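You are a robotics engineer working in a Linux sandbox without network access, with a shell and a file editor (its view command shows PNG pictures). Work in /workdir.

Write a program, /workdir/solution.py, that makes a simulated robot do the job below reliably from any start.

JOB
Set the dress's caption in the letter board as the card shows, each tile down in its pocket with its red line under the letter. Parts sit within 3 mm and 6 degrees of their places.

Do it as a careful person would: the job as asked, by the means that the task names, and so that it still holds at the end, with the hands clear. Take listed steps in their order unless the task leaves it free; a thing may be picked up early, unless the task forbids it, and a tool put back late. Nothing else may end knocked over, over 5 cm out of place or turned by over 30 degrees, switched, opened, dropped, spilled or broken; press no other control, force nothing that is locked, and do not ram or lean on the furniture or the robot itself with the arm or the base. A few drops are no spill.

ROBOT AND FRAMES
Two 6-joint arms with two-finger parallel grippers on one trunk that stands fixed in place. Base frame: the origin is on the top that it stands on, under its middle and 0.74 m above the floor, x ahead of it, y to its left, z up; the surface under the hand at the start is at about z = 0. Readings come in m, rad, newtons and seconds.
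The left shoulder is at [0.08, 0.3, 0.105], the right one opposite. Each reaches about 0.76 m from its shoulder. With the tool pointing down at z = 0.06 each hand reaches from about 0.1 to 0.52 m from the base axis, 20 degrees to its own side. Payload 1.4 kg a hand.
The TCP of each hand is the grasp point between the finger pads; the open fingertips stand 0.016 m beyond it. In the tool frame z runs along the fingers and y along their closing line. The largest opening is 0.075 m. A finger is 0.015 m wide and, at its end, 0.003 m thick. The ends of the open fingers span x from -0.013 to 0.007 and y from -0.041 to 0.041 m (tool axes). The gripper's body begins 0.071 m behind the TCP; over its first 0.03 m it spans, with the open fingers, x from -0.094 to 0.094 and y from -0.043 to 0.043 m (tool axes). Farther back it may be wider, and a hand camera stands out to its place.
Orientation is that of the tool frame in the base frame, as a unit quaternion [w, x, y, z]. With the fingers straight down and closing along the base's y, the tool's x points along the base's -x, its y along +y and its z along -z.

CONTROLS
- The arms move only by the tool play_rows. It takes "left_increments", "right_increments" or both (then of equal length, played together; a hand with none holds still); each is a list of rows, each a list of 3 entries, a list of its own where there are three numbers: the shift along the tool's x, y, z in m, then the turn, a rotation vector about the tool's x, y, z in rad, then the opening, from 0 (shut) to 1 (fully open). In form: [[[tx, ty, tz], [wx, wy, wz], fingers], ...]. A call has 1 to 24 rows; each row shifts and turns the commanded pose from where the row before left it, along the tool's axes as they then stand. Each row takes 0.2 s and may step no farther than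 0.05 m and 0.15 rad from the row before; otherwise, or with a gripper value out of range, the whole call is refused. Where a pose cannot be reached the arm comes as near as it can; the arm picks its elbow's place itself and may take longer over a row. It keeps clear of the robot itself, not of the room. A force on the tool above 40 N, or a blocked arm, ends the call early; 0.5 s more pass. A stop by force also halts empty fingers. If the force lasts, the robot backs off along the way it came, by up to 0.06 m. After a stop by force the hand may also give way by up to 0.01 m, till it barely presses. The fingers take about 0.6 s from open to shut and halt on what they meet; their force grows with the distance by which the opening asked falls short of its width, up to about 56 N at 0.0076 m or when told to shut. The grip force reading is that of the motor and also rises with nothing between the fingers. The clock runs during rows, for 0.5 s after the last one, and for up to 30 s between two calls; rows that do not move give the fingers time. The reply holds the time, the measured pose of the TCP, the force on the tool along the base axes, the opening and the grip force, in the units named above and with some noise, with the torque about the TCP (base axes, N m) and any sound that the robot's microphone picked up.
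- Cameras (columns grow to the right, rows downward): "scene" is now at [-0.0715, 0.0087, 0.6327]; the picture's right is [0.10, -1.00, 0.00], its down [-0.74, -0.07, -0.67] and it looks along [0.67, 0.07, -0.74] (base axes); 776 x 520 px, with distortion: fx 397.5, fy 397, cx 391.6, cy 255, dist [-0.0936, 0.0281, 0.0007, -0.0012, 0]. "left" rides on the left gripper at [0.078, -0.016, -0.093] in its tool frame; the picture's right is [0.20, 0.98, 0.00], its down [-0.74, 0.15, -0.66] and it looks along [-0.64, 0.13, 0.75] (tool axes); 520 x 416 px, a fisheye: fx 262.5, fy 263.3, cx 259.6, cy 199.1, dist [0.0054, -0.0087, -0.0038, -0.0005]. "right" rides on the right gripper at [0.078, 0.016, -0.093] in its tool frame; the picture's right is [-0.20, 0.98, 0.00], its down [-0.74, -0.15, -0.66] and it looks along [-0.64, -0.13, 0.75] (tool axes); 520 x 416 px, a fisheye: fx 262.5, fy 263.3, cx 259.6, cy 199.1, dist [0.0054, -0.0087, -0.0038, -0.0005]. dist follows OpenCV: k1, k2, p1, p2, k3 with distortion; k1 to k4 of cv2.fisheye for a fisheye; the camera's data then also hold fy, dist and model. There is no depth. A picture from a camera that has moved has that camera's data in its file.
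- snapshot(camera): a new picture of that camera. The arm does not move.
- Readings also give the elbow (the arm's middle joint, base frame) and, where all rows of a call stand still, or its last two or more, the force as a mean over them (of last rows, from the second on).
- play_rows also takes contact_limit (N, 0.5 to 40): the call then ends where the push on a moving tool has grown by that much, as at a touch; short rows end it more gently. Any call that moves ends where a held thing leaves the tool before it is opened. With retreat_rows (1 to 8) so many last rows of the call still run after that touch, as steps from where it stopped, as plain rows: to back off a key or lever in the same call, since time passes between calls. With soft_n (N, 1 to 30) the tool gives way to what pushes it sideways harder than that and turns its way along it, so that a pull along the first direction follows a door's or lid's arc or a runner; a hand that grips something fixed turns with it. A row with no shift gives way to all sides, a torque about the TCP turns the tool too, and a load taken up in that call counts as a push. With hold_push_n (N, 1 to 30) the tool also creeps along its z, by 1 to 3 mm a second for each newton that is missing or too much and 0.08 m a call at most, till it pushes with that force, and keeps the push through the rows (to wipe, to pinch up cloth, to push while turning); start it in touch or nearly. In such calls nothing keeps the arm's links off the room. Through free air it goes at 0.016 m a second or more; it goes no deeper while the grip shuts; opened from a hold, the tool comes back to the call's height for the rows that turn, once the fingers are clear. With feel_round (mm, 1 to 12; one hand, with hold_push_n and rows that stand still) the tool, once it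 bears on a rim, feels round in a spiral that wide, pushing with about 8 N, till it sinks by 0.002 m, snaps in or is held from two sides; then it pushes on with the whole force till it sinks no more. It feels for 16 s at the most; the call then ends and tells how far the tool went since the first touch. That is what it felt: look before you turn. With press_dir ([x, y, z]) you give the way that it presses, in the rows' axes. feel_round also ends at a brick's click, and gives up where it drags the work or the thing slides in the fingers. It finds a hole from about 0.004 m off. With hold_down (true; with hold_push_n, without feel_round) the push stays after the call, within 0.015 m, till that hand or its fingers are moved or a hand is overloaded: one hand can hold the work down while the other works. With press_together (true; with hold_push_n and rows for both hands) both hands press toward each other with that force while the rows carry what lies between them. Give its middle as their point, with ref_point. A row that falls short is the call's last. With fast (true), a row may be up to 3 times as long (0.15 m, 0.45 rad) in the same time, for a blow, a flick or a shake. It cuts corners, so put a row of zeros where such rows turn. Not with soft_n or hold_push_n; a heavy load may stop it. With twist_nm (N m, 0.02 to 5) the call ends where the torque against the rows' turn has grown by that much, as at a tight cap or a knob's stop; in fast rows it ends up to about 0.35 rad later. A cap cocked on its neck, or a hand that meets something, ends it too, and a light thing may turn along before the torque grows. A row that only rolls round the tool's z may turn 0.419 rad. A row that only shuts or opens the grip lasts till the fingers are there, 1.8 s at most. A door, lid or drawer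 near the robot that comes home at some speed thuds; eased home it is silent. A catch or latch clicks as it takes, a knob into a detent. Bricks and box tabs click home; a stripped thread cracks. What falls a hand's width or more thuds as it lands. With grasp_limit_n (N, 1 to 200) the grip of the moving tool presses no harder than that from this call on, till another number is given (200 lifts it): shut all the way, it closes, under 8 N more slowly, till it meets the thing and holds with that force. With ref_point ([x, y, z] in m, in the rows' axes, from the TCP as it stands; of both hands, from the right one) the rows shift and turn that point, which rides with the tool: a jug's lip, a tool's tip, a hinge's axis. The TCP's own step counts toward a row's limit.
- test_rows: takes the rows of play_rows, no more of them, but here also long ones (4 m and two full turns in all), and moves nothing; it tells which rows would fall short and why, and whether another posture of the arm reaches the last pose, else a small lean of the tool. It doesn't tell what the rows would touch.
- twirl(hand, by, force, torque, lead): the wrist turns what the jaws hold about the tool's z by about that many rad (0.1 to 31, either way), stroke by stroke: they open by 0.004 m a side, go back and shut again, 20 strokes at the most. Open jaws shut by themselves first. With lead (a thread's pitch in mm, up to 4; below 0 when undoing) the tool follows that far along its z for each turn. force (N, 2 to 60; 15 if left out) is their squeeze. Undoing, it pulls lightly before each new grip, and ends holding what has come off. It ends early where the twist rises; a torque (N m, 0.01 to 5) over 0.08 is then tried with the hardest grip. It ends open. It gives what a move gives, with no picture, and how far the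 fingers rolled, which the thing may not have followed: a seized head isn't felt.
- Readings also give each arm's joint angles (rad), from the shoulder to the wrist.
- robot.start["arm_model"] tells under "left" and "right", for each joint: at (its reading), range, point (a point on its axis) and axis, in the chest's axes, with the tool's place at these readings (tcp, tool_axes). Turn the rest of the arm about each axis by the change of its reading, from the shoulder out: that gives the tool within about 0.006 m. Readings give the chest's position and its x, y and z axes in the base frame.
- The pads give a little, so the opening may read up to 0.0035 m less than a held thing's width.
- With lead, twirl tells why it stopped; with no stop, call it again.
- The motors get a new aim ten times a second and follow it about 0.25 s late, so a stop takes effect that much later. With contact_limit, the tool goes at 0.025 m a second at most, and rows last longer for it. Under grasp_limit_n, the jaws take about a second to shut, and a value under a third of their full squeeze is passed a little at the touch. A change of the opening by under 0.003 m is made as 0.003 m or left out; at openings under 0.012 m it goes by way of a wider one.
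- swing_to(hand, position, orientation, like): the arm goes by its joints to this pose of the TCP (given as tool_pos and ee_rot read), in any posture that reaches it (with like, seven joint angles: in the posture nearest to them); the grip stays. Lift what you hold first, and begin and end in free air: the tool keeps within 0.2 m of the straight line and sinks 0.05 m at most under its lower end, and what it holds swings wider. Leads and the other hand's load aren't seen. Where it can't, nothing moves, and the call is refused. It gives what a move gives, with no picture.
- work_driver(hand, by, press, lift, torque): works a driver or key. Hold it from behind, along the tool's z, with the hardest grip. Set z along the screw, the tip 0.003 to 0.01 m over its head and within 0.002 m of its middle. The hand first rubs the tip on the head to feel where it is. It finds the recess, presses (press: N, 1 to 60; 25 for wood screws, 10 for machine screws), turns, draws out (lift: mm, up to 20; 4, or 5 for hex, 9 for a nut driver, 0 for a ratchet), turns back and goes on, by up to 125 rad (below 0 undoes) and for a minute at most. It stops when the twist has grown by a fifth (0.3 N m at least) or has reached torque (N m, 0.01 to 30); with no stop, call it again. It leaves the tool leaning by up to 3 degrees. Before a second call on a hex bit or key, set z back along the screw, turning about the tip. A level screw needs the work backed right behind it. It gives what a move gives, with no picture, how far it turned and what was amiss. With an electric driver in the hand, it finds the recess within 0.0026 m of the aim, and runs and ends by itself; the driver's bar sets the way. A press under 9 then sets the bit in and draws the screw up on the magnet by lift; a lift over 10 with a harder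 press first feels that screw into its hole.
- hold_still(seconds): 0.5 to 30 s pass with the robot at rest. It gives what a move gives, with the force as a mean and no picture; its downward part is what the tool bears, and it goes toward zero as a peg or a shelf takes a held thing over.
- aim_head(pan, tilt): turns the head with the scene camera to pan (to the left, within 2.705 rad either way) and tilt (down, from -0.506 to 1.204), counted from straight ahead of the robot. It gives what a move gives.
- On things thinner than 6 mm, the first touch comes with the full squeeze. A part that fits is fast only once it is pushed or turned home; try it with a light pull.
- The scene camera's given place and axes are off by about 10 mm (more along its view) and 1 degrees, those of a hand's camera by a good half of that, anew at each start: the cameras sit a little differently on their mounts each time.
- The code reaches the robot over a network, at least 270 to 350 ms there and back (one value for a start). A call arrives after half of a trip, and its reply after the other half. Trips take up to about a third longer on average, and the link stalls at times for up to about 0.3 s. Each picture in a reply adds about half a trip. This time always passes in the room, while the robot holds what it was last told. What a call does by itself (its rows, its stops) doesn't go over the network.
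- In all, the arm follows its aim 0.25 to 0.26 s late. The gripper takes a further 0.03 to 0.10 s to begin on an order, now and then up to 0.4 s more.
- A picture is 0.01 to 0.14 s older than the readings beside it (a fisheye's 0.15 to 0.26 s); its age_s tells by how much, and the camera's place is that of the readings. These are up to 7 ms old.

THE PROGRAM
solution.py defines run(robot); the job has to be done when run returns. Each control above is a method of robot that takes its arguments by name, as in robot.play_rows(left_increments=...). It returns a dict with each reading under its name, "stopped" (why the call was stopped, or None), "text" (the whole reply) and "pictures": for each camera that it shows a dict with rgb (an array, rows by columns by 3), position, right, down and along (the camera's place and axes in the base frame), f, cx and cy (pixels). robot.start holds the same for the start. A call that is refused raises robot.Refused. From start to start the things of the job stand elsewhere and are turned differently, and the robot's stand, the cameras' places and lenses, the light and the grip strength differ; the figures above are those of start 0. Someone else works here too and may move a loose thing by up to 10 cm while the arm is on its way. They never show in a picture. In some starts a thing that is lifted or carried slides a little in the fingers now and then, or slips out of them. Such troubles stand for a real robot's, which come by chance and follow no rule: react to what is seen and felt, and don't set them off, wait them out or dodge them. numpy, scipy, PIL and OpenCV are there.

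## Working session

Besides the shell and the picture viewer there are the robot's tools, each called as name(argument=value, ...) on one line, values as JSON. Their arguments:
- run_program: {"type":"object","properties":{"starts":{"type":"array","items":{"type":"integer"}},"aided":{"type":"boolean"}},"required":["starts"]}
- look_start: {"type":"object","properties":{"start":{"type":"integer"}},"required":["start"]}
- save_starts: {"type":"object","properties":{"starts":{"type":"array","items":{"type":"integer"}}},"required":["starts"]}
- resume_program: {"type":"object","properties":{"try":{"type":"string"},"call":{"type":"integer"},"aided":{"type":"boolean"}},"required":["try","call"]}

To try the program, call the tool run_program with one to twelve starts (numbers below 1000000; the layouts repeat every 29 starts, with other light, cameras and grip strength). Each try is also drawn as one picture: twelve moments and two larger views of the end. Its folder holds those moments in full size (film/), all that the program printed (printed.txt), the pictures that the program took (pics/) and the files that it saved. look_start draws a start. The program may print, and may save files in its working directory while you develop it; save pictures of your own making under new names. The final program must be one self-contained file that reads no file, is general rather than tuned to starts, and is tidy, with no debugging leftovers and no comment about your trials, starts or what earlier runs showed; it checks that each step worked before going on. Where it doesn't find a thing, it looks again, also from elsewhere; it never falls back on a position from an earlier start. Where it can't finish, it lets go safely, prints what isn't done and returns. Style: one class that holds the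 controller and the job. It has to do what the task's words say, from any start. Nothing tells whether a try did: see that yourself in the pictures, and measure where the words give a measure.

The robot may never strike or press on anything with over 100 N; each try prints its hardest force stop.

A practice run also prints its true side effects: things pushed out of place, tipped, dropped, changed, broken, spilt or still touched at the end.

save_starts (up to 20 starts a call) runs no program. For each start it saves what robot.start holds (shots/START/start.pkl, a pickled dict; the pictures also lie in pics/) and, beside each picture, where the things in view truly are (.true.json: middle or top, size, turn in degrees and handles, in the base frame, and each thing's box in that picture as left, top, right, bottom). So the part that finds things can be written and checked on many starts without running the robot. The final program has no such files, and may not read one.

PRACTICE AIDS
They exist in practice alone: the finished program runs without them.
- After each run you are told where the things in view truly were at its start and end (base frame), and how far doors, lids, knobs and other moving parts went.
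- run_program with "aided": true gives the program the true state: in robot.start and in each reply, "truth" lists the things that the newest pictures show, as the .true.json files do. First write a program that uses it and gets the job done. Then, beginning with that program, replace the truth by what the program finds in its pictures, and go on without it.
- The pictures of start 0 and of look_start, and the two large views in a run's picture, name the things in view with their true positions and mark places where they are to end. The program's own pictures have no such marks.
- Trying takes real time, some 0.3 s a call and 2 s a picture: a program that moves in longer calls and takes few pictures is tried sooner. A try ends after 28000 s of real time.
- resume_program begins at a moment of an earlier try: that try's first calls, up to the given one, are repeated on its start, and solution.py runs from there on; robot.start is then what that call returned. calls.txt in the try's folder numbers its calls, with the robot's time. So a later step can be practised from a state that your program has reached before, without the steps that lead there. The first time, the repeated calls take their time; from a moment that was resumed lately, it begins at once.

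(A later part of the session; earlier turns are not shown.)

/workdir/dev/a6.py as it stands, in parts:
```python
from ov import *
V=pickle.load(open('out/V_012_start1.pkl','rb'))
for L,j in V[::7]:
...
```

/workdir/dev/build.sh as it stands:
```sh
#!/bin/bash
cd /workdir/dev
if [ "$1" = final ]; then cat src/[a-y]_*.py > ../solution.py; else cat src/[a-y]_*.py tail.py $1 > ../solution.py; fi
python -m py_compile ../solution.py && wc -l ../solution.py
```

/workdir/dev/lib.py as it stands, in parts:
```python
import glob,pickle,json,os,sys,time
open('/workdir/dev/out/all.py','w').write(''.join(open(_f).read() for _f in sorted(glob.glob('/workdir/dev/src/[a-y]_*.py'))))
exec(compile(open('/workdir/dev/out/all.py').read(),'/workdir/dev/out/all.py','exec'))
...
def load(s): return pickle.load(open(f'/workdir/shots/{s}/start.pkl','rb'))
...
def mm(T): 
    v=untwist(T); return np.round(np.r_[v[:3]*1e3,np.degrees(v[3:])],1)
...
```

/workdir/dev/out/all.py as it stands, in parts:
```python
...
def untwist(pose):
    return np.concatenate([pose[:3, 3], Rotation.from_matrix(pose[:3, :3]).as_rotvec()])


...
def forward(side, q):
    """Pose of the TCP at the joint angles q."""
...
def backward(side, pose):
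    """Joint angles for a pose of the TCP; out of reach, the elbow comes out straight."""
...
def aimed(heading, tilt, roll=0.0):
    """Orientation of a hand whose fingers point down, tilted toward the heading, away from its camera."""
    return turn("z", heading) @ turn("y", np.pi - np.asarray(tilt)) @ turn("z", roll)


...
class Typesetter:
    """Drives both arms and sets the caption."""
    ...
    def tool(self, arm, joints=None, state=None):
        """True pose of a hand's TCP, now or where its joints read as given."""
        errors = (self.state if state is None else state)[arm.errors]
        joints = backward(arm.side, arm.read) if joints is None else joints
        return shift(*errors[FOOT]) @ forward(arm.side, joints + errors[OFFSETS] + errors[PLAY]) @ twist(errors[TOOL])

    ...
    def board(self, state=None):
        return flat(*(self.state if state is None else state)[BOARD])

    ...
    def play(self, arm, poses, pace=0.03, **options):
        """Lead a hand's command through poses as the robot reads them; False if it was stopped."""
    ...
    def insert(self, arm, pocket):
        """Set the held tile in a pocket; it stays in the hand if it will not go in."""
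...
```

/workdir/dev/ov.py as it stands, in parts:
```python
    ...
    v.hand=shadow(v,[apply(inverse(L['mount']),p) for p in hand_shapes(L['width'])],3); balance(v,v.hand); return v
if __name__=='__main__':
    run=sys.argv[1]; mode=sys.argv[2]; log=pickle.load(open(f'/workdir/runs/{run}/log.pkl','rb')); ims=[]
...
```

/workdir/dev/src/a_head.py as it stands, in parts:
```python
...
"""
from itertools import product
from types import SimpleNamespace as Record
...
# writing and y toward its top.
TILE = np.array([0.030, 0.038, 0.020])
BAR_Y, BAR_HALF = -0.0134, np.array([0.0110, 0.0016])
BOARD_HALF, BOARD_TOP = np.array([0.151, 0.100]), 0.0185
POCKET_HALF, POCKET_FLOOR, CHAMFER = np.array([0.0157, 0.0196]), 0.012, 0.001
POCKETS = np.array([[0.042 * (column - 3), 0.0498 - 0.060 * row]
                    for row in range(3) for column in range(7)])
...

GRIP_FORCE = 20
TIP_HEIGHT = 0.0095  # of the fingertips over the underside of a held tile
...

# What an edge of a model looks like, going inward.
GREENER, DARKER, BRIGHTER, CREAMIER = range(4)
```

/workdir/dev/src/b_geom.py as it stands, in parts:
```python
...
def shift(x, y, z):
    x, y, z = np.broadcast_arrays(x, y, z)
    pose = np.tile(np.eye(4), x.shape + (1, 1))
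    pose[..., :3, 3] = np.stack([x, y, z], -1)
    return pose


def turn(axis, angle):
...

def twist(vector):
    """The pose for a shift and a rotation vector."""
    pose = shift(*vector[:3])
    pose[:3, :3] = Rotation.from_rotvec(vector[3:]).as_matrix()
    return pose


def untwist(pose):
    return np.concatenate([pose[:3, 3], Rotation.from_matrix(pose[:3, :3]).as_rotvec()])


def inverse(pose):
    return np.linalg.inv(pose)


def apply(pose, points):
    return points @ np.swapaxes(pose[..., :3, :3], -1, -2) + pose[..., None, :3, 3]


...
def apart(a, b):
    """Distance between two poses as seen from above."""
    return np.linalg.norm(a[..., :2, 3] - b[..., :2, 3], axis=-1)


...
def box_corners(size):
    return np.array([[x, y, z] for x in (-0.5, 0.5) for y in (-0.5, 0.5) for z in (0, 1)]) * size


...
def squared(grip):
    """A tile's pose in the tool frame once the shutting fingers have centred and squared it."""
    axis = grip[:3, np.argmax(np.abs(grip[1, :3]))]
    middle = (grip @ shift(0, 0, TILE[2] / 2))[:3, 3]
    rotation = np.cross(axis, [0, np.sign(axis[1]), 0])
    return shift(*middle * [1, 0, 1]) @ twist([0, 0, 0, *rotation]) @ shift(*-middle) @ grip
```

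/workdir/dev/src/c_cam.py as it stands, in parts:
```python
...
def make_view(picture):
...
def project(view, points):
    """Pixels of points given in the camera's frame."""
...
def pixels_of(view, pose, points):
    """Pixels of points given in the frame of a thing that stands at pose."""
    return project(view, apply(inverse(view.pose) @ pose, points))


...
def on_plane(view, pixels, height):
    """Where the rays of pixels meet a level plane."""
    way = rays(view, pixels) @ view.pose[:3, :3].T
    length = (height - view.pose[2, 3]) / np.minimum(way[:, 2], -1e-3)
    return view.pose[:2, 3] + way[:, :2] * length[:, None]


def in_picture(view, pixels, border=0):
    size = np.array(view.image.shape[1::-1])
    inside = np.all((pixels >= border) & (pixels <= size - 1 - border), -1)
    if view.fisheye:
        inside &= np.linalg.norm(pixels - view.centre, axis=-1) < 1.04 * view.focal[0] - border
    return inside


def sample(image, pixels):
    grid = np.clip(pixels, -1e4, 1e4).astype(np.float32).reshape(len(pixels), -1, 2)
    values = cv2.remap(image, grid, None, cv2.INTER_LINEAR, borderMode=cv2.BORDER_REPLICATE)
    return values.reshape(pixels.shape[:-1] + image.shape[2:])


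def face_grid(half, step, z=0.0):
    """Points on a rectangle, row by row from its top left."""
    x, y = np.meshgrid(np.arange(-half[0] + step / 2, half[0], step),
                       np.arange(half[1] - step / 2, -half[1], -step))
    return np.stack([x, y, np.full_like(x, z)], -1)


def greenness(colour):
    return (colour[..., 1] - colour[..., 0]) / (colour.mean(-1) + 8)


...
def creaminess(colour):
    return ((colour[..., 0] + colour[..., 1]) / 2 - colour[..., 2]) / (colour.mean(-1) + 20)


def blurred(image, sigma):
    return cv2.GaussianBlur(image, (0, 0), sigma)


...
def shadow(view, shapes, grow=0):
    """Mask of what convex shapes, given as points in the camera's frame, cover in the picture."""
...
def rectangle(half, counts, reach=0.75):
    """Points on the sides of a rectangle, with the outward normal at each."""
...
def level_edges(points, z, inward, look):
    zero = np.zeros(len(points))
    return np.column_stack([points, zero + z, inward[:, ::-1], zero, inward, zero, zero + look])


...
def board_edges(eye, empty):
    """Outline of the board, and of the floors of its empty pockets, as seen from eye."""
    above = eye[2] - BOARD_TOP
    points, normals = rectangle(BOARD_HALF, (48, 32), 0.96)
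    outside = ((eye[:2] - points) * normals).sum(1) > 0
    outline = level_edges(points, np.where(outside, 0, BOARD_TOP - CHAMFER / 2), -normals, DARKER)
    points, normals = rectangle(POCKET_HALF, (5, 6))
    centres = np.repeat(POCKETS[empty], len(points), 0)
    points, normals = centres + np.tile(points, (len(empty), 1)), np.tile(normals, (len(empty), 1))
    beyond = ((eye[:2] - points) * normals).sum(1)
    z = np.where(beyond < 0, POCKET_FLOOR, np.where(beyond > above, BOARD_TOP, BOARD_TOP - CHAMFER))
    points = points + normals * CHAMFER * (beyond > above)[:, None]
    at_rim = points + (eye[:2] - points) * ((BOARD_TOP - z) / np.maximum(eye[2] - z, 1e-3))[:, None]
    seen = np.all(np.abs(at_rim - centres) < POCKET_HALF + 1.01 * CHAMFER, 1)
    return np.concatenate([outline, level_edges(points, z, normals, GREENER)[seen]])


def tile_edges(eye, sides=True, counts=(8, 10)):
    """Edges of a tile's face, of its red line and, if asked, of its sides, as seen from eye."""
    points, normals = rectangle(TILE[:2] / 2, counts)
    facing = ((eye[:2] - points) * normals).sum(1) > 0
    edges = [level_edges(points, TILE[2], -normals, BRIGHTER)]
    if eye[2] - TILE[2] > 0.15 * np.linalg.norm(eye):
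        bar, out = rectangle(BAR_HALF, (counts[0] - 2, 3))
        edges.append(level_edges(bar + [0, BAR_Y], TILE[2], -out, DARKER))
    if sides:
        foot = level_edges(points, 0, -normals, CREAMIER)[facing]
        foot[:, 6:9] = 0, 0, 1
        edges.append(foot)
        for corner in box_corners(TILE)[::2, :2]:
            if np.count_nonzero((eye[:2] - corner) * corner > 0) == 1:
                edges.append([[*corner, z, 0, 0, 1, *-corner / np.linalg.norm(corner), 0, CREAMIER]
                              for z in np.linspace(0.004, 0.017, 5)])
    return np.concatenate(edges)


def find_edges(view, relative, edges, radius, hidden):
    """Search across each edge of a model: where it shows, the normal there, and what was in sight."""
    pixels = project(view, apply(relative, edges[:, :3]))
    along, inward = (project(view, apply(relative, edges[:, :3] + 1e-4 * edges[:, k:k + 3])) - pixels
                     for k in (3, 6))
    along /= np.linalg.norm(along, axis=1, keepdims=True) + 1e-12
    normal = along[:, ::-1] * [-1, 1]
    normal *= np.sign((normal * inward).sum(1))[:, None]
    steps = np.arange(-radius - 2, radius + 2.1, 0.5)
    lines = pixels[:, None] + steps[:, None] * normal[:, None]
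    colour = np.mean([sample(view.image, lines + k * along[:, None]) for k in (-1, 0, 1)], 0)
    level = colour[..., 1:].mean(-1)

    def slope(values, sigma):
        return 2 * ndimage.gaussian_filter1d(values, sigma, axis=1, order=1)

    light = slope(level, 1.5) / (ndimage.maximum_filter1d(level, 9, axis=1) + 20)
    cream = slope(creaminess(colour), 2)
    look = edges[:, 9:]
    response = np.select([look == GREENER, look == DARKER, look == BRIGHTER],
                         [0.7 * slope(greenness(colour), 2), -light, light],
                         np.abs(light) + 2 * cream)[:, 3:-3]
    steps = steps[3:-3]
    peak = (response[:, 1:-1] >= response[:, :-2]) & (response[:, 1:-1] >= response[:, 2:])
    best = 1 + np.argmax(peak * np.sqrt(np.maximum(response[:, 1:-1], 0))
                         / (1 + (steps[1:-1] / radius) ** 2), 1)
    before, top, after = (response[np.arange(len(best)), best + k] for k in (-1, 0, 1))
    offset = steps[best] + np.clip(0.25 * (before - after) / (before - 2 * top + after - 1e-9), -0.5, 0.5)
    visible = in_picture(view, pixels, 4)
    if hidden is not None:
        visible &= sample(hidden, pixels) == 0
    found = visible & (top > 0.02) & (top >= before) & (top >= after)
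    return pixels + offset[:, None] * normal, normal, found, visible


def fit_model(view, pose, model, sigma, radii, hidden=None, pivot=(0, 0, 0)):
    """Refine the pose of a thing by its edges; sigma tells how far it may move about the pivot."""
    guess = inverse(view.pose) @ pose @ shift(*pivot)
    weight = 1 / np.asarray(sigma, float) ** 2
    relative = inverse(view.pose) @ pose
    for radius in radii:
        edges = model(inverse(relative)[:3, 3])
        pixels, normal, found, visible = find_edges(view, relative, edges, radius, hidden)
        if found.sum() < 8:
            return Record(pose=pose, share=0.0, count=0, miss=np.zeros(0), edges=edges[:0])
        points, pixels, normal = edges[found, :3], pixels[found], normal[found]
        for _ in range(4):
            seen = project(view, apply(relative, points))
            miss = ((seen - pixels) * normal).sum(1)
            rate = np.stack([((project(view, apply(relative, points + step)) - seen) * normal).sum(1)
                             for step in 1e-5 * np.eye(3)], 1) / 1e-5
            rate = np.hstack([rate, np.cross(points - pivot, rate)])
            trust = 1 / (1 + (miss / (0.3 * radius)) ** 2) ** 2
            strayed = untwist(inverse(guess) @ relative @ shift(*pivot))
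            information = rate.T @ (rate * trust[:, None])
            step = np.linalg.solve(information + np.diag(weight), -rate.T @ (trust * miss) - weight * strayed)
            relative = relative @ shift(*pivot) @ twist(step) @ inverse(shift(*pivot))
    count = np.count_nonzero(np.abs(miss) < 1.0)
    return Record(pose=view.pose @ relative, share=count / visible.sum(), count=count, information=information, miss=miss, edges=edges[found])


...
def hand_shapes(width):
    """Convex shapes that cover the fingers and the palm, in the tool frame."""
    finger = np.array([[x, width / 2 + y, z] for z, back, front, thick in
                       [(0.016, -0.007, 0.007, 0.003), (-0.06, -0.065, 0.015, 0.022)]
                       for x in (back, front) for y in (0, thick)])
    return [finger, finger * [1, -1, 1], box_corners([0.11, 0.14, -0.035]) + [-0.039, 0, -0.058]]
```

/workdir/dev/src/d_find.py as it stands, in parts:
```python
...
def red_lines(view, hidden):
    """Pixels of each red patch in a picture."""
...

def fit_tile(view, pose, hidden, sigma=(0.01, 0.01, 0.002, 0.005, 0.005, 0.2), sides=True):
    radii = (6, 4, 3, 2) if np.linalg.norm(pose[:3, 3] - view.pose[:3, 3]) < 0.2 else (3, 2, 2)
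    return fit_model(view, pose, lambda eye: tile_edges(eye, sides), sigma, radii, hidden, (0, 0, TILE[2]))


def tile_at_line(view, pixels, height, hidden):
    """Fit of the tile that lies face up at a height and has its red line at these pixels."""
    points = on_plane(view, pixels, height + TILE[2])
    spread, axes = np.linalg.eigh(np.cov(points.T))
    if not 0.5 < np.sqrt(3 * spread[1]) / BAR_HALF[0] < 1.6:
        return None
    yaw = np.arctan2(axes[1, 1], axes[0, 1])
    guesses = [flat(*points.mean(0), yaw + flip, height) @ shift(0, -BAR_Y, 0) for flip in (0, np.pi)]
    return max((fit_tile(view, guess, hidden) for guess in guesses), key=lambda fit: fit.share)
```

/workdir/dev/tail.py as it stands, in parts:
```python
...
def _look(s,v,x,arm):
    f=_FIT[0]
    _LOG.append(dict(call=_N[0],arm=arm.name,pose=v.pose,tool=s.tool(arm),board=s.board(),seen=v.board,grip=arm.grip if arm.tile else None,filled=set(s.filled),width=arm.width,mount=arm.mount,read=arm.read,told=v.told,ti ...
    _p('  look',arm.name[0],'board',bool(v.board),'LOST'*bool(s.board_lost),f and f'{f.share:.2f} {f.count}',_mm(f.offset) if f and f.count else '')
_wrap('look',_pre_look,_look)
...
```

```bash
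cd /workdir/dev; cp -r src src_v1; python - <<'EOF'
import re
def sub(f,a,b,n=1):
    s=open(f).read(); assert s.count(a)>=1,(f,a); open(f,'w').write(s.replace(a,b) if n==0 else s.replace(a,b,n))
def cut(f,start,end,new):
    s=open(f).read(); i=s.index(start); j=s.index(end,i+1) if end else len(s); open(f,'w').write(s[:i]+new+s[j:])
open('ed.py','w').write('''def sub(f,a,b,n=1):
    f='/workdir/dev/src/'+f if '/' not in f else f
    s=open(f).read(); assert s.count(a)>=1,(f,a); assert n==0 or s.count(a)==1,('many',f,a); open(f,'w').write(s.replace(a,b))
def cut(f,start,end,new):
    f='/workdir/dev/src/'+f if '/' not in f else f
    s=open(f).read(); i=s.index(start); j=s.index(end,i+1) if end else len(s); open(f,'w').write(s[:i]+new+s[j:])
''')
EOF
python - <<'EOF'
import sys; sys.path.insert(0,'/workdir/dev')
from ed import *
sub('a_head.py','from itertools import product','from itertools import combinations, product')
sub('a_head.py','TILE = np.array([0.030, 0.038, 0.020])','TILE, ROUNDING = np.array([0.030, 0.038, 0.020]), 0.0008')
sub('a_head.py','np.array([0.151, 0.100]), 0.0185','np.array([0.151, 0.0999]), 0.018')
sub('a_head.py','np.array([0.0157, 0.0196]), 0.012, 0.001','np.array([0.0155, 0.0194]), 0.012, 0.001')
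sub('a_head.py','0.0498 - 0.060','0.0497 - 0.060')
sub('a_head.py','GREENER, DARKER, BRIGHTER, CREAMIER = range(4)','GREENER, DARKER, CREAMIER, DIFFERENT = range(4)')
sub('c_cam.py','np.where(outside, 0, BOARD_TOP - CHAMFER / 2)','np.where(outside, CHAMFER, BOARD_TOP - CHAMFER)')
cut('b_geom.py','def twist(','def untwist','''def twist(vectors):
    """The pose for a shift and a rotation vector."""
    vectors = np.asarray(vectors, float)
    pose = shift(*vectors[..., :3].T)
    pose[..., :3, :3] = Rotation.from_rotvec(vectors[..., 3:]).as_matrix()
    return pose


''')
cut('c_cam.py','def tile_edges','def find_edges','''def tile_edges(eye):
    """Outline of a tile, the rim of its face and the edges of its red line, as seen from eye."""
    edges = []
    for first, second in combinations(np.concatenate([np.eye(3), -np.eye(3)]), 2):
        along, out = np.cross(first, second), first + second
        middle = out * TILE / 2 + [0, 0, TILE[2] / 2]
        way = (eye - middle) / np.linalg.norm(eye - middle)
        least, most = sorted([way @ first, way @ second])
        if along.any() and (least < 0 < most or least > 0.15 and out[2] > 0):
            normal = out if least > 0 else np.cross(along, way) * (np.cross(along, way) @ out)
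            normal = normal / np.linalg.norm(normal)
            length = np.abs(along) @ TILE
            for step in length * np.linspace(-0.38, 0.38, round(length / 0.004)):
                edges.append([*middle + ROUNDING * (normal - out) + step * along, *along,
                              *-(normal * [1, 1, least < 0]), DIFFERENT if least > 0 else CREAMIER])
    if shows_face(eye):
        bar, out = rectangle(BAR_HALF, (6, 3))
        edges += list(level_edges(bar + [0, BAR_Y], TILE[2], -out, DARKER))
    return np.array(edges)


def shows_face(eye):
    return eye[2] - TILE[2] > 0.17 * np.linalg.norm(eye)


''')
sub('c_cam.py','''np.select([look == GREENER, look == DARKER, look == BRIGHTER],
                         [0.7 * slope(greenness(colour), 2), -light, light],
                         np.abs(light) + 2 * cream)[:, 3:-3]''','''np.select([look == GREENER, look == DARKER, look == CREAMIER],
                         [0.7 * slope(greenness(colour), 2), -light, np.abs(light) + 2 * cream],
                         np.abs(light))[:, 3:-3]''')
sub('c_cam.py','''def fit_model(view, pose, model, sigma, radii, hidden=None, pivot=(0, 0, 0)):''','''def fit_model(view, pose, model, sigma, radii, hidden=None, pivot=(0, 0, 0), start=None):''')
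sub('c_cam.py','''    relative = inverse(view.pose) @ pose
    for radius''','''    relative = inverse(view.pose) @ (pose if start is None else start)
    for radius''')
cut('d_find.py','def fit_tile','def tile_at_line','''def learn_print(view, pose):
    """What is printed on a tile: the ink at points of its face, and the edges of its glyph."""
    points = face_grid(TILE[:2] / 2 - 0.001, 0.00025, TILE[2])
    face = sample(view.image, pixels_of(view, pose, points))[..., 1]
    ink = 1 - face / blurred(cv2.dilate(face, np.ones((33, 33))), 12)
    glyph = (ink > 0.55 * np.percentile(ink, 95)) & (points[..., 1] > BAR_Y + 0.003)
    glyph[:4] = glyph[:, :4] = glyph[:, -4:] = False
    contours = cv2.findContours(glyph.astype(np.uint8), cv2.RETR_LIST, cv2.CHAIN_APPROX_NONE)[0]
    columns, rows = np.concatenate([np.zeros((0, 1, 2), int), *contours])[::12, 0].T
    inward = np.column_stack([slope[rows, columns] for slope in np.gradient(blurred(ink, 2))])[:, ::-1] * [1, -1]
    inward /= np.linalg.norm(inward, axis=1, keepdims=True) + 1e-9
    return Record(points=points[3::7, 3::7].reshape(-1, 3), ink=blurred(ink, 2)[3::7, 3::7].ravel(),
                  edges=level_edges(points[rows, columns, :2], TILE[2], inward, DARKER))


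def print_match(view, poses, printed):
    """Correlation of a tile's print with what a picture shows of its face, for some poses."""
    seen = sample(view.image[..., 1], pixels_of(view, poses, printed.points))
    seen, ink = seen - seen.mean(-1, keepdims=True), printed.ink - printed.ink.mean()
    return -seen @ ink / (np.linalg.norm(seen, axis=-1) * np.linalg.norm(ink) + 1e-9)


def seek_print(view, pose, printed, sigma):
    """The pose near a given one at which a picture best shows a tile's print."""
    random = np.random.default_rng(0)
    steps = np.concatenate([np.zeros((1, 6)), random.normal(0, 1.3, (300, 6))])
    for _ in range(4):
        poses = pose @ shift(0, 0, TILE[2]) @ twist(steps * sigma) @ shift(0, 0, -TILE[2])
        order = np.argsort(0.006 * (steps ** 2).sum(1) - print_match(view, poses, printed))[:14]
        steps = np.concatenate([steps[order[:4]], steps[order[0]] + random.multivariate_normal(
            np.zeros(6), 0.5 * np.cov(steps[order].T), 120)])
    return poses[order[0]]


def fit_tile(view, pose, hidden, sigma, printed=None, lowest=-1.0):
    """Refine the pose of a tile by its edges above the lowest height, and by its print if that is known."""
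    def model(eye):
        edges = tile_edges(eye)
        edges = edges[apply(pose, edges[:, :3])[:, 2] > lowest]
        return np.concatenate([edges, printed.edges]) if by_print else edges

    eye = (inverse(pose) @ view.pose)[:3, 3]
    by_print = printed is not None and shows_face(eye)
    start = seek_print(view, pose, printed, sigma) if by_print else pose
    radii = (3, 2, 2) if by_print or np.linalg.norm(eye) > 0.2 else (6, 4, 3, 2)
    fit = fit_model(view, pose, model, sigma, radii, hidden, (0, 0, TILE[2]), start)
    fit.match = print_match(view, fit.pose[None], printed)[0] if by_print else None
    return fit


''')
sub('d_find.py','fit_tile(view, guess, hidden) for','fit_tile(view, guess, hidden, LYING) for')
sub('a_head.py','# What an edge','''# How far a tile that lies on something may be from a first guess, in shift and turn.
LYING = np.array([0.005, 0.005, 0.002, 0.005, 0.005, 0.1])

# What an edge''')
EOF
cat > t5.py <<'EOF'
from ov import *
V=pickle.load(open('out/V_012_start1.pkl','rb'))
gain={'left':np.array([.982,.998,1.02]),'right':np.array([.966,.998,1.036])}
def mk(L,j):
    v=make_view(j); v.image*=(gain[L['arm']]*.9).astype(np.float32); v.pose=L['pose']; v.hand=shadow(v,[apply(inverse(L['mount']),q) for q in hand_shapes(L['width'])],3)
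    v.board=None
    if L['seen']:
        ts=[L['board']@shift(*POCKETS[k],POCKET_FLOOR) for k in L['filled']]+L['tiles']+([L['tool']@L['grip']] if L['grip'] is not None else [])
        hid=v.hand|shadow(v,[apply(inverse(v.pose)@T,box_corners(TILE)) for T in ts],4)
        f=fit_model(v,L['board'],lambda e:board_edges(e,[k for k in range(21) if k not in L['filled']]),[.002]*3+[.01]*3,(3,2,2),hid)
        v.board=f; v.pose=L['board']@inverse(f.pose)@v.pose
    else: v.pose=shift(0,0,-.0005)@v.pose
    return v
if __name__=='__main__':
  picks=[int(l.split()[0]) for l in open('../runs/012_start1/trace.txt') if ' PICK ' in l][:21]
  pos=[np.array(l[l.index('[')+1:l.index(']')].split(),float)/1e3 for l in open('../runs/012_start1/trace.txt') if ' PICK ' in l]
  a,b=map(int,sys.argv[1:3])
  for n in range(a,b):
    seq=[(L,j) for L,j in V if picks[n]<L['call']<=(picks+[831])[n+1]]; P=None; pr=None; grip=None; print('--- pick',picks[n])
    for L,j in seq:
        v=mk(L,j); t=time.time(); tool=v.pose@inverse(L['mount'])
        if L['grip'] is None and grip is None:
            if P is None:
                pts=[(px,on_plane(v,px.mean(0),.02)[0]) for px in red_lines(v,v.hand)]
                px=min(pts,key=lambda x:np.linalg.norm(x[1]-pos[n][:2]))[0]; f=tile_at_line(v,px,0,v.hand)
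                if f is None: print('none'); break
                pr=learn_print(v,f.pose)
            else: f=fit_tile(v,P,v.hand,[.003,.003,.002,.005,.005,.03],pr)
            P=f.pose; rel=inverse(tool)@P; print(L['call'],'table',mm(P),f'{f.share:.2f} {f.count}',f.match and round(f.match,2),'B' if v.board else '',round(time.time()-t,3))
        elif L['grip'] is not None:
            if grip is None: grip=g0=squared(rel)
            ac=np.abs(grip[1,:3])>.7
            f=fit_tile(v,tool@grip,None,np.r_[np.where(ac,.0007,.003),np.where(ac,.06,.01)],pr,BOARD_TOP+.001 if v.board else -1)
            grip=inverse(tool)@f.pose; k=np.argmin(apart(L['board']@shift(*POCKETS.T,0),f.pose)); off=inverse(L['board']@shift(*POCKETS[k],POCKET_FLOOR))@f.pose
            print(L['call'],'held ',mm(inverse(g0)@grip),f'{f.share:.2f} {f.count}',f.match and round(f.match,2),mm(off) if v.board else '',round(time.time()-t,3)); last=f.pose
        elif 'checked' in L:
            S=L['board']@shift(*POCKETS[L['checked']],POCKET_FLOOR)
            f=fit_tile(v,S,v.hand,[.003]*3+[.1]*3,pr,BOARD_TOP+.001); print(L['call'],'CHECK',mm(inverse(S)@f.pose),f'{f.share:.2f} {f.count}',f.match and round(f.match,2),v.board and round(v.board.share,2))
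EOF
python t5.py 0 7
```

```text
--- pick 90
93 table [265.6 -41.3  -2.4  -0.    0.  125.7] 0.90 65 None B 0.04
96 table [265.7 -42.1  -2.4   0.    0.1 125.6] 0.93 106 0.99 B 0.036
99 table [265.7 -41.9  -2.    0.    0.2 125.9] 0.86 98 0.98 B 0.033
102 table [266.  -42.2  -2.    0.    0.2 125.5] 0.89 102 0.97 B 0.031
105 held  [-0.2  0.7 -0.2 -0.1  0.1  0.2] 0.80 91 0.89 [  13.8  -89.7   35.     0.5   -0.2 -142. ] 0.026
107 held  [-0.2  0.3  0.1  0.8  0.   0.2] 0.99 113 0.64 [ 2.5 -8.2 41.7  6.4  1.   0.3] 0.033
113 held  [-0.2  0.3  0.2  1.3  0.   0.2] 0.95 108 0.66 [-4.  -3.9  7.7 -3.7 -0.5  0.3] 0.031
117 held  [-0.  -0.1  0.5  1.1 -0.1  0.3] 0.92 96 0.66 [-0.1 -1.   3.  -2.6  0.1  0. ] 0.029
119 held  [ 0.  -0.3  0.6  0.9 -0.2  0.3] 0.93 97 0.66 [ 0.1 -1.   1.4 -2.9 -0.  -0. ] 0.026
122 CHECK [-0.4 -1.  -0.2  1.  -0.4  0.2] 0.99 85 0.73 0.93
--- pick 122
124 table [ 215.3  180.8   -0.7    0.     0.  -108.6] 0.89 66 None B 0.048
127 table [ 215.3  180.4   -0.7    0.1    0.1 -108.6] 0.88 92 0.96 B 0.031
130 table [ 215.   180.9    0.3    0.2    0.1 -108.6] 0.87 91 0.93 B 0.032
133 held  [ 0.2  0.2 -0.5  0.1  0.3  0. ] 0.79 83 0.88 [  -1.4 -147.    35.    -0.2    0.4  -17.5] 0.032
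135 held  [-0.7 -0.2  0.2 -0.1  0.6  0. ] 0.82 86 0.89 [ 2.  -1.2 42.9 -0.8 -0.8 -0.4] 0.028
141 held  [-1.3 -0.4  0.5  0.1  0.9 -0.2] 0.88 92 0.89 [-1.2  0.8  8.5 -2.3  0.2 -0.1] 0.031
145 held  [-1.1 -0.3  0.4  0.1  0.3 -0.3] 0.88 92 0.89 [ 0.4  0.  11.8 -1.9  1.2 -0.6] 0.029
149 held  [-1.2 -0.3  0.4  0.1  1.3 -0.3] 0.84 88 0.89 [ 0.8 -0.8  8.5 -1.9  1.8 -0.8] 0.031
153 held  [-1.1 -0.3  0.6  0.2 -0.5 -0.5] 0.91 96 0.89 [-0.6 -0.1  8.2 -2.1  0.7 -0.8] 0.028
155 held  [-1.4 -0.4  0.6  0.2 -0.2 -0.6] 0.92 86 0.88 [-0.9 -0.2  2.4 -1.3  0.9 -0.5] 0.029
158 CHECK [-1.3  0.2  0.3  0.8  0.9  0. ] 0.99 90 0.98 0.74
--- pick 158
160 table [362.2 386.1   0.5  -0.   -0.  -24.3] 0.93 69 None B 0.044
163 table [359.4 386.1  -0.8   0.   -0.1 -24.7] 0.82 84 0.99  0.027
166 table [359.5 386.9  -1.3   0.   -0.  -24. ] 0.75 77 0.96  0.029
169 held  [-0.7 -0.1  2.2  0.2  1.6  0. ] 0.88 90 0.93 [-205.6   -3.7   33.4   -1.4    0.9   65.9] 0.032
171 held  [-1.6 -0.2  2.6  0.3  1.8 -0.1] 0.89 91 0.87 [-11.8  -5.9  44.6   2.2   4.6   0. ] 0.029
177 held  [-2.6 -0.5  3.3  0.3  2.   0. ] 0.86 79 0.83 [-0.9 -2.1  5.7 -1.   0.6 -0.3] 0.03
180 held  [-3.3 -0.6  3.5  0.1  2.6  0.2] 0.87 89 0.82 [-1.2 -0.8  9.8 -1.   0.5 -0. ] 0.027
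184 held  [-1.5 -0.2  2.7  0.3  2.2  0.1] 0.92 94 0.84 [ 1.   0.6 10.9 -0.4 -0.3 -0.5] 0.031
188 held  [-1.8 -0.3  3.   0.4  1.9  0. ] 0.92 85 0.84 [-2.2  0.6  5.4 -1.1  0.6  0.1] 0.029
192 held  [-1.4 -0.1  2.7  0.5  2.2 -0. ] 0.92 94 0.84 [ 1.3  1.5 10.2  0.1 -0.3 -0.3] 0.029
194 held  [-1.8 -0.2  3.   0.5  1.9 -0.1] 0.94 85 0.83 [-0.1  0.4  4.7 -0.1 -0.5 -0.1] 0.028
197 held  [-2.7 -0.3  3.3  0.6  2.6  0. ] 0.79 81 0.83 [-1.7 -0.3  7.4 -0.4  0.7 -0.4] 0.028
201 held  [-1.6 -0.1  2.9  0.6  2.4 -0. ] 0.92 94 0.84 [ 2.6  0.3 12.1 -0.  -0.6 -0.6] 0.032
205 held  [-2.9 -0.4  3.4  0.6  2.7  0.1] 0.89 91 0.83 [-2.   1.1 10.6 -0.1  0.5 -0.3] 0.029
209 held  [-2.9 -0.4  3.5  0.6  2.6  0.2] 0.78 80 0.82 [-0.8 -1.1  8.3 -0.4 -0.1 -0.3] 0.033
213 held  [-2.7 -0.4  3.7  0.5  1.7  0.2] 0.78 80 0.84 [-7.7 -4.8  8.9 -0.3  6.3  0.4] 0.036
215 held  [-2.4 -0.4  3.6  0.5  1.7  0.2] 0.78 80 0.84 [-6.8 -4.4  7.3 -0.9  2.4 -1. ] 0.032
218 CHECK [ 2.  -4.1 -0.3 -0.9 -3.6  1.5] 0.46 35 0.41 0.69
--- pick 218
223 table [ 334.8 -145.7   -0.1    0.1   -0.    88.4] 0.84 62 None B 0.047
226 table [ 335.2 -145.6   -0.8    0.1   -0.1   88.5] 0.88 88 0.97 B 0.03
229 table [ 334.1 -145.9   -1.4    0.1   -0.1   88.4] 0.87 87 0.94  0.027
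232 held  [ 0.2  0.   1.2  0.1 -0.1 -0.1] 0.79 79 0.84 [ 73.8 -21.2  33.3  -0.5   1.1 179.2] 0.024
234 held  [ 0.2 -0.1  1.3  0.2 -0.7 -0.2] 0.82 82 0.81 [ 15.7 -89.6  32.7  -0.5  -0.1  91. ] 0.03
--- pick 240
244 table [265.4 -84.7  -0.7   0.   -0.    1.8] 0.91 67 None B 0.04
247 table [265.  -84.5  -0.3   0.   -0.    1.9] 0.81 81 0.93 B 0.029
250 table [264.  -83.8   0.4   0.1   0.    1.9] 0.76 76 0.91 B 0.032
253 held  [-0.5  0.1  0.2  0.   0.3 -0.2] 0.79 79 0.82 [ 12.6 -91.6  32.5  -0.3   0.4  93.2] 0.027
256 held  [-1.2 -0.1  0.6  0.   1.2 -0.4] 0.87 87 0.9 [ 0.7  3.4 45.1  2.2  1.1 -0.2] 0.03
262 held  [-1.  -0.2  0.4 -0.1  0.7 -0.4] 0.84 84 0.89 [ 1.1  1.4 10.4 -1.5  1.3  0.3] 0.029
266 held  [-1.1 -0.3  0.7 -0.2 -0.2 -0.5] 0.89 80 0.89 [-1.4 -0.3  5.5 -2.2  1.4 -0. ] 0.031
268 held  [-0.9 -0.3  0.9 -0.2 -1.2 -0.7] 0.87 76 0.88 [-1.   0.2  0.8 -1.5  0.2 -0.2] 0.031
271 CHECK [-1.7  0.6  0.4  0.4  0.8  0.2] 1.00 86 0.97 0.77
--- pick 271
273 table [565.6  30.8  -0.1  -0.   -0.1 -31.4] 0.96 71 None  0.038
276 table [565.5  32.   -0.9  -0.   -0.1 -31.4] 0.71 79 0.99  0.034
279 table [566.5  31.3  -0.7   0.   -0.  -31.2] 0.64 71 0.96  0.033
282 table [566.5  31.4  -1.3   0.   -0.  -31.4] 0.64 71 0.97  0.031
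285 table [566.5  29.9  -1.2   0.1  -0.  -31.7] 0.59 65 0.95  0.034
288 held  [-1.3 -0.2  1.5  0.1  0.5 -0.2] 0.77 85 0.92  0.035
290 held  [-2.  -0.3  1.9  0.1  0.5 -0.3] 0.80 89 0.84 [-2.7  1.2 35.2 -0.3  7.1 -1.3] 0.031
296 held  [-2.1 -0.3  1.9 -0.  -0.1 -0.4] 0.81 89 0.81 [-1.1  0.7  7.  -0.8 -0.4 -0.5] 0.032
298 held  [-2.4 -0.4  2.1  0.   1.3 -0.5] 0.78 79 0.79 [ 0.9  1.7  5.6 -0.5  0.5 -0.6] 0.031
302 held  [-2.5 -0.4  2.2 -0.1  1.3 -0.6] 0.78 87 0.79 [-0.7 -0.2  9.2 -0.4  0.4 -1. ] 0.029
304 held  [-2.5 -0.4  2.2 -0.2  1.3 -0.7] 0.79 88 0.79 [-0.4 -0.4  9.4 -0.7  0.2 -1.2] 0.032
308 held  [-2.5 -0.4  2.2 -0.3  1.3 -0.8] 0.80 89 0.79 [-1.2  0.5 12.1 -0.5  0.  -0.9] 0.031
310 held  [-3.1 -0.5  2.7 -0.1  2.1 -0.9] 0.79 78 0.78 [-0.4  0.5  4.6 -0.5  0.1 -1. ] 0.032
313 CHECK [-1.1 -0.3 -0.4  0.  -0.1  0.6] 0.82 80 0.98 0.82
--- pick 313
315 table [ 606.5  457.9   -2.5   -0.     0.  -176.5] 0.82 61 None  0.043
318 table [ 607.   457.7   -1.    -0.     0.1 -176.6] 0.68 76 0.93  0.032
321 table [ 606.7  458.4   -1.    -0.2    0.2 -176.1] 0.68 75 0.95  0.028
323 table [ 606.6  458.6   -1.    -0.4    0.4 -176.1] 0.71 79 0.94  0.031
326 held  [ 1.4 -0.1 -2.7 -0.4 -1.1 -0.2] 0.73 81 0.85  0.034
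328 held  [ 1.1 -0.2 -2.9 -0.6 -1.  -0.2] 0.75 83 0.88 [-90.5  26.7  33.6  -2.6  -8.3 -91.1] 0.033
```

```bash
cd /workdir/dev; python - <<'EOF'
from ed import *
cut('c_cam.py','def find_edges','def fit_model','''def find_edges(view, relative, edges, radius, hidden):
    """Search across each edge of a model: where it shows, the normal there, and what was in sight."""
    pixels = project(view, apply(relative, edges[:, :3]))
    along, inward = (project(view, apply(relative, edges[:, :3] + 1e-4 * edges[:, k:k + 3])) - pixels
                     for k in (3, 6))
    along /= np.linalg.norm(along, axis=1, keepdims=True) + 1e-12
    normal = along[:, ::-1] * [-1, 1]
    normal *= np.sign((normal * inward).sum(1))[:, None]
    steps = np.arange(-radius - 3, radius + 3.1, 0.5)
    lines = pixels[:, None] + steps[:, None] * normal[:, None]
    colour = np.mean([sample(view.image, lines + k * along[:, None]) for k in (-1, 0, 1)], 0)
    level, look, rows = colour[..., 1:].mean(-1), edges[:, 9:], np.arange(len(edges))

    def slope(values, sigma):
        return 2 * ndimage.gaussian_filter1d(values, sigma, axis=1, order=1)

    def peaks(values):
        return (values >= np.roll(values, 1, 1)) & (values >= np.roll(values, -1, 1))

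    light = slope(level, 1.5) / (ndimage.maximum_filter1d(level, 9, axis=1) + 20)
    response = np.select(
        [look == GREENER, look == DARKER, look == CREAMIER],
        [0.7 * slope(greenness(colour), 2), -light, np.abs(light) + 2 * slope(creaminess(colour), 2)], np.abs(light))
    strength = np.sqrt(np.maximum(response, 0)) * peaks(response) * (np.abs(steps) <= radius)
    best = np.argmax(strength / (1 + (steps / radius) ** 2), 1)
    found = strength[rows, best] > 0.14

    # Ratios pick an edge out but shift it toward the dark side, so the plain colours place it.
    change = slope(colour ** GAMMA, 1.5)
    response = np.where(look == GREENER, response, (change * change[rows, best, None]).sum(-1))
    best = np.argmax(response * (np.abs(steps - steps[best, None]) < 1.6), 1).clip(1, len(steps) - 2)
    before, top, after = (response[rows, best + k] for k in (-1, 0, 1))
    offset = steps[best] + np.clip(0.25 * (before - after) / (before - 2 * top + after - 1e-9), -0.5, 0.5)
    visible = in_picture(view, pixels, 4)
    if hidden is not None:
        visible &= sample(hidden, pixels) == 0
    return pixels + offset[:, None] * normal, normal, found & visible & peaks(response)[rows, best], visible


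''')
sub('a_head.py','GRIP_FORCE = 20','GAMMA = 1.0\nGRIP_FORCE = 20')
EOF
cat > t6.py <<'EOF'
from t5 import *
import lib
picks=[int(l.split()[0]) for l in open('../runs/012_start1/trace.txt') if ' PICK ' in l][:21]
pos=[np.array(l[l.index('[')+1:l.index(']')].split(),float)/1e3 for l in open('../runs/012_start1/trace.txt') if ' PICK ' in l]
def evaluate(verbose=False,lat=.0007):
  A=[];C=[];Z=[];SD=[]
  for n in range(len(picks)):
    seq=[(L,j) for L,j in V if picks[n]<L['call']<=(picks+[831])[n+1]]; P=None; pr=None; grip=None; ds=[]; zs=[]; ys=[]; ps=[]
    for L,j in seq:
        v=mk(L,j); tool=v.pose@inverse(L['mount'])
        if L['grip'] is None and grip is None:
            if P is None:
                pts=[(px,on_plane(v,px.mean(0),.02)[0]) for px in red_lines(v,v.hand)]
                px=min(pts,key=lambda x:np.linalg.norm(x[1]-pos[n][:2]))[0]; f=tile_at_line(v,px,0,v.hand)
                if f is None: break
                pr=learn_print(v,f.pose)
            else: f=fit_tile(v,P,v.hand,[.003,.003,.003,.005,.005,.03],pr)
            P=f.pose; rel=inverse(tool)@P; zs.append(P[2,3])
            if v.board and v.board.count>60: Z.append(P[2,3])
        elif L['grip'] is not None:
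            if grip is None: grip=g0=squared(rel); ray=(g0@shift(0,0,.01)-L['mount'])[:3,3]; ray/=np.linalg.norm(ray)
            ac=np.abs(grip[1,:3])>.7
            f=fit_tile(v,tool@g0,None,np.r_[np.where(ac,lat,.003),np.where(ac,.06,.01)],pr,BOARD_TOP+.001 if v.board else -1)
            grip=inverse(tool)@f.pose; ds.append((grip@shift(0,0,.01)-g0@shift(0,0,.01))[:3,3]@ray); ys.append((grip@shift(0,0,.02))[1,3]); ps.append(untwist(grip@inverse(g0))[4])
        elif 'checked' in L:
            S=L['board']@shift(*POCKETS[L['checked']],POCKET_FLOOR)
            f=fit_tile(v,S,v.hand,[.003]*3+[.1]*3,pr,BOARD_TOP+.001)
            if f.share>.7: r=(f.pose-v.pose)[:3,3]; C.append((f.pose-S)[:3,3]@r/np.linalg.norm(r))
    if ds:
        A.append(np.mean(ds)); SD.append(np.std(ds))
        if verbose: print(picks[n],L['arm'][0],'z',np.round(np.array(zs)*1e3,1),'depth',np.round(np.array(ds)*1e3,1),'y %.2f'%(np.mean(ys)*1e3),'pitch',np.round(np.degrees(ps),1))
  f=lambda x:f'{np.mean(x)*1e3:.2f}+-{np.std(x)*1e3:.2f}'
  print('table z',f(Z),'held depth',f(A),'within',f(SD),'seated depth',f(C))
if __name__=='__main__':
    for g in (1.0,2.2): lib.GAMMA=g; print(g); evaluate(g==1)
EOF
python t6.py
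```

```text
1.0
90 l z [-2.6 -2.8 -2.1 -2.3] depth [ 0.1 -0.1 -0.4 -0.6 -0.6] y 0.15 pitch [ 0.3 -1.  -0.8 -1.3 -1.1]
122 l z [-1.1 -1.2  0.2] depth [ 0.4 -0.5 -0.8 -0.6 -0.3 -0.7 -1.3] y -0.18 pitch [ 0.4  0.6  0.6  0.2  0.9 -0.7 -0.2]
158 l z [ 0.4 -0.6 -1.2] depth [-1.  -1.5 -3.  -1.2 -1.2 -1.7 -1.3 -1.7 -1.5 -1.2 -1.8 -1.6 -1.9 -2.9] y -0.18 pitch [1.6 1.1 2.1 2.1 2.  1.8 2.  1.9 2.4 2.2 2.2 2.1 1.3 1.7]
218 r z [-0.6 -1.3 -1.9] depth [-1.1 -1.1] y -0.08 pitch [-0.3 -0.7]
240 l z [-1.2 -0.8 -0. ] depth [-0.6 -1.1 -0.6 -1.5 -1.3] y -0.06 pitch [ 0.3  1.2 -0.1 -0.6 -1.6]
271 l z [ 0.  -0.6 -0.  -0.4 -0. ] depth [ 0.1  0.5  0.1 -0.2  0.2  0.1  0.2 -1. ] y -0.52 pitch [0.9 0.9 0.4 1.8 1.7 1.7 1.7 2.5]
313 l z [-2.8 -1.1 -1.1 -1.1] depth [0.2 0.5] y 0.00 pitch [0.9 0.9]
334 l z [-1.9 -2.5 -2.4] depth [-1.6 -2.1 -2.3 -2.4 -2.3 -2.3 -2.3] y 0.13 pitch [-0.5 -0.2 -0.3 -0.2 -0.1 -0.1 -0.4]
375 l z [-2.3 -3.2 -2.7 -2.3 -3.1] depth [1.8 1.3 1.3 1.5 1.4 1. ] y 0.08 pitch [-1.2 -1.2 -0.6 -0.6 -0.6 -0.7]
413 l z [-0.2  0.   0.7  0.2  0.4] depth [-0.8 -1.4 -1.3 -1.1 -1.2 -1.  -1.1] y 0.13 pitch [ 0.1 -0.4 -0.2 -0.2 -0.3  0.3  0.5]
453 r z [-1.2 -1.1 -1.  -1.5] depth [0.7 1.2] y 0.41 pitch [-2.2 -1.6]
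475 l z [-0.5  1.2  1.6] depth [-1.7 -1.9 -1.6 -1.5] y 0.07 pitch [-0.5 -0.9 -0.6 -0.8]
500 r z [-2.  -2.8 -2.8 -2.5] depth [-0.6 -1.3 -1.  -1.2 -0.9 -1.5 -1.1 -1.5] y 0.20 pitch [-0.6 -0.4 -0.  -0.1  0.1 -0.4 -0.   0.2]
544 r z [ 0.1 -0.5 -0.6 -0.6 -0.9] depth [0.9 0.5 1.  0.3 0.2 0.5 0.6 0.2] y 0.19 pitch [2.4 2.7 3.4 2.8 2.6 2.8 3.  2.5]
590 l z [0.5 1.  0.9] depth [-1.4 -1.8 -2.2 -2.  -2.1 -2.1 -2.2 -2.2 -2.1] y 0.06 pitch [-0.5  0.4  0.3  0.3  0.2  0.2  0.3  0.3  0.1]
634 l z [-1.8 -2.  -1.5 -1.5] depth [1.8 1.1 1.1 1.1 1.3] y 0.09 pitch [ 2.  -0.2 -1.  -1.1 -0.5]
665 l z [-0.6 -1.5 -1.4] depth [2.7 2.8] y 0.29 pitch [0.3 0.7]
684 l z [-0.9 -0.5 -0.2 -0.   0.2] depth [ 0.6  0.5 -0.  -0.  -0.6] y -0.21 pitch [ 0.3  2.1 -0.1 -0.   0.2]
718 r z [-0.6 -0.7 -0.4] depth [-2.1 -2.1 -1.6  0.6 -1.7 -1.4 -1.6 -1.3 -1.3 -1.5 -1.4] y -0.03 pitch [ 2.7  3.1 -0.1 -2.8  1.5  1.7 -0.3  0.6  0.4  1.4  0.8]
768 r z [-3.8 -4.2 -4.6 -3.3] depth [ 0.1  0.2 -0.3  0.2  0.1 -0.1  0.2  0.   0.1  0.   0.1 -0.5 -0.7] y -0.14 pitch [ 0.1  0.2 -0.  -0.2  0.2 -0.5 -0.6 -0.5 -0.5 -0.6 -0.6 -5.9 -8.8]
table z -0.27+-0.88 held depth -0.35+-1.26 within 0.29+-0.16 seated depth -0.17+-0.61
2.2
table z -1.18+-0.80 held depth -0.08+-1.32 within 0.43+-0.49 seated depth 0.87+-1.21
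```

```bash
cd /workdir/dev; cat > x_fric.py <<'EOF'

def run(robot):
    J=Typesetter(robot); rng=np.random.default_rng(1); res={}
    arm=J.arms[0]; s=1
    for P in [shift(0.40,0.1,0.09)@aimed(-0.5,0.1),shift(0.62,0.3*s,0.09)@aimed(0,0.6)]:
        J.play(arm,[P])
        for i in range(14):
          for mode in range(6):
            G=shift(*rng.normal(0,0.002,3))@P; t=backward(s,G); q=backward(s,arm.read); c=backward(s,arm.command); lead=np.clip(t-q,-.0035,.0035)
            if mode==0: way=[t]
            if mode==1: way=[t+lead]
            if mode==2: way=np.linspace(c,t+lead,7)[1:]
            if mode==3: way=np.linspace(c,t,7)[1:]
            if mode==4: way=[backward(s,shift(*np.array([.6,1,1])*a*1e-3)@G) for a in (3,-2.5,2,-1.5,1,-.5,0)]
            if mode==5: way=[t+lead*2,t+lead,t,t]
            J.play(arm,forward(s,np.array(way)))
            res.setdefault((round(P[0,3],2),mode),[]).append((arm.read-G)[:3,3]*1e3)
    for k,v in res.items(): print(k,np.mean(v,0).round(2),np.std(v,0).round(2))
    J.play(arm,[shift(0.3,0.3*s,0.12)@aimed(0,0)])
EOF
./build.sh x_fric.py
```

```text
1435 ../solution.py
```

run_program(starts=[1])

```text
start 1: the program ran to its end; ended at 297 s after 171 calls; force stops 0; side effects: none; picture: runs/014_start1/film.png
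truly, at the start (base frame, m): letter board middle [0.426, 0.054, 0.01], turned -91.0 degrees; letter tile middle [0.316, 0.28, 0.01], turned -175.0 degrees; letter tile middle [0.266, -0.041, 0.01], turned 126.0 degrees; letter tile middle [0.335, -0.145, 0.01], turned 89.0 degrees; letter tile middle [0.214, 0.181, 0.01], turned -108.0 degrees; letter tile middle [0.519, -0.172, 0.01], turned 103.0 degrees; letter tile middle [0.361, 0.384, 0.01], turned -24.0 degrees; letter tile middle [0.212, 0.059, 0.01], turned 16.0 degrees; letter tile middle [0.458, 0.411, 0.01], turned -131.0 degrees; letter tile middle [0.534, 0.244, 0.01], turned -169.0 degrees; letter tile middle [0.566, 0.032, 0.01], turned -32.0 degrees; letter tile middle [0.179, -0.37, 0.01], turned 167.0 degrees; letter tile middle [0.519, -0.237, 0.01], turned -69.0 degrees; letter tile middle [0.572, -0.077, 0.01], turned -92.0 degrees; letter tile middle [0.508, 0.305, 0.01], turned -61.0 degrees; letter tile middle [0.322, -0.29, 0.01], turned -115.0 degrees
truly, at the end (base frame, m): letter board middle [0.426, 0.054, 0.01], turned -91.0 degrees; letter tile middle [0.316, 0.28, 0.01], turned -175.0 degrees; letter tile middle [0.266, -0.041, 0.01], turned 126.0 degrees; letter tile middle [0.335, -0.145, 0.01], turned 89.0 degrees; letter tile middle [0.214, 0.181, 0.01], turned -108.0 degrees; letter tile middle [0.519, -0.172, 0.01], turned 103.0 degrees; letter tile middle [0.361, 0.384, 0.01], turned -24.0 degrees; letter tile middle [0.212, 0.059, 0.01], turned 16.0 degrees; letter tile middle [0.458, 0.411, 0.01], turned -131.0 degrees; letter tile middle [0.534, 0.244, 0.01], turned -169.0 degrees; letter tile middle [0.566, 0.032, 0.01], turned -32.0 degrees; letter tile middle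 [0.179, -0.37, 0.01], turned 167.0 degrees; letter tile middle [0.519, -0.237, 0.01], turned -69.0 degrees; letter tile middle [0.572, -0.077, 0.01], turned -92.0 degrees; letter tile middle [0.508, 0.305, 0.01], turned -61.0 degrees; letter tile middle [0.322, -0.29, 0.01], turned -115.0 degrees
(np.float64(0.4), 0) [ 0.35 -0.67  0.28] [1.06 0.85 1.16]
(np.float64(0.4), 1) [ 0.6  -0.5  -0.06] [0.79 0.65 1.78]
(np.float64(0.4), 2) [ 0.11 -0.64 -0.56] [0.78 0.79 1.01]
(np.float64(0.4), 3) [-0.02 -0.43 -0.33] [0.76 0.47 1.4 ]
(np.float64(0.4), 4) [ 0.26 -0.71 -0.02] [0.45 0.62 1.16]
(np.float64(0.4), 5) [ 0.21 -0.68  0.2 ] [0.71 0.52 1.3 ]
(np.float64(0.62), 0) [ 0.58 -1.38  0.01] [1.17 0.81 3.22]
(np.float64(0.62), 1) [ 0.74 -0.98 -0.03] [1.1  0.88 2.64]
(np.float64(0.62), 2) [ 0.49 -1.47 -0.1 ] [0.86 0.92 2.28]
(np.float64(0.62), 3) [ 0.4  -2.18  0.01] [0.86 1.01 2.1 ]
(np.float64(0.62), 4) [ 0.64 -1.9  -0.33] [0.55 0.78 1.34]
(np.float64(0.62), 5) [ 0.89 -1.78 -0.26] [0.96 0.79 2.04]
```

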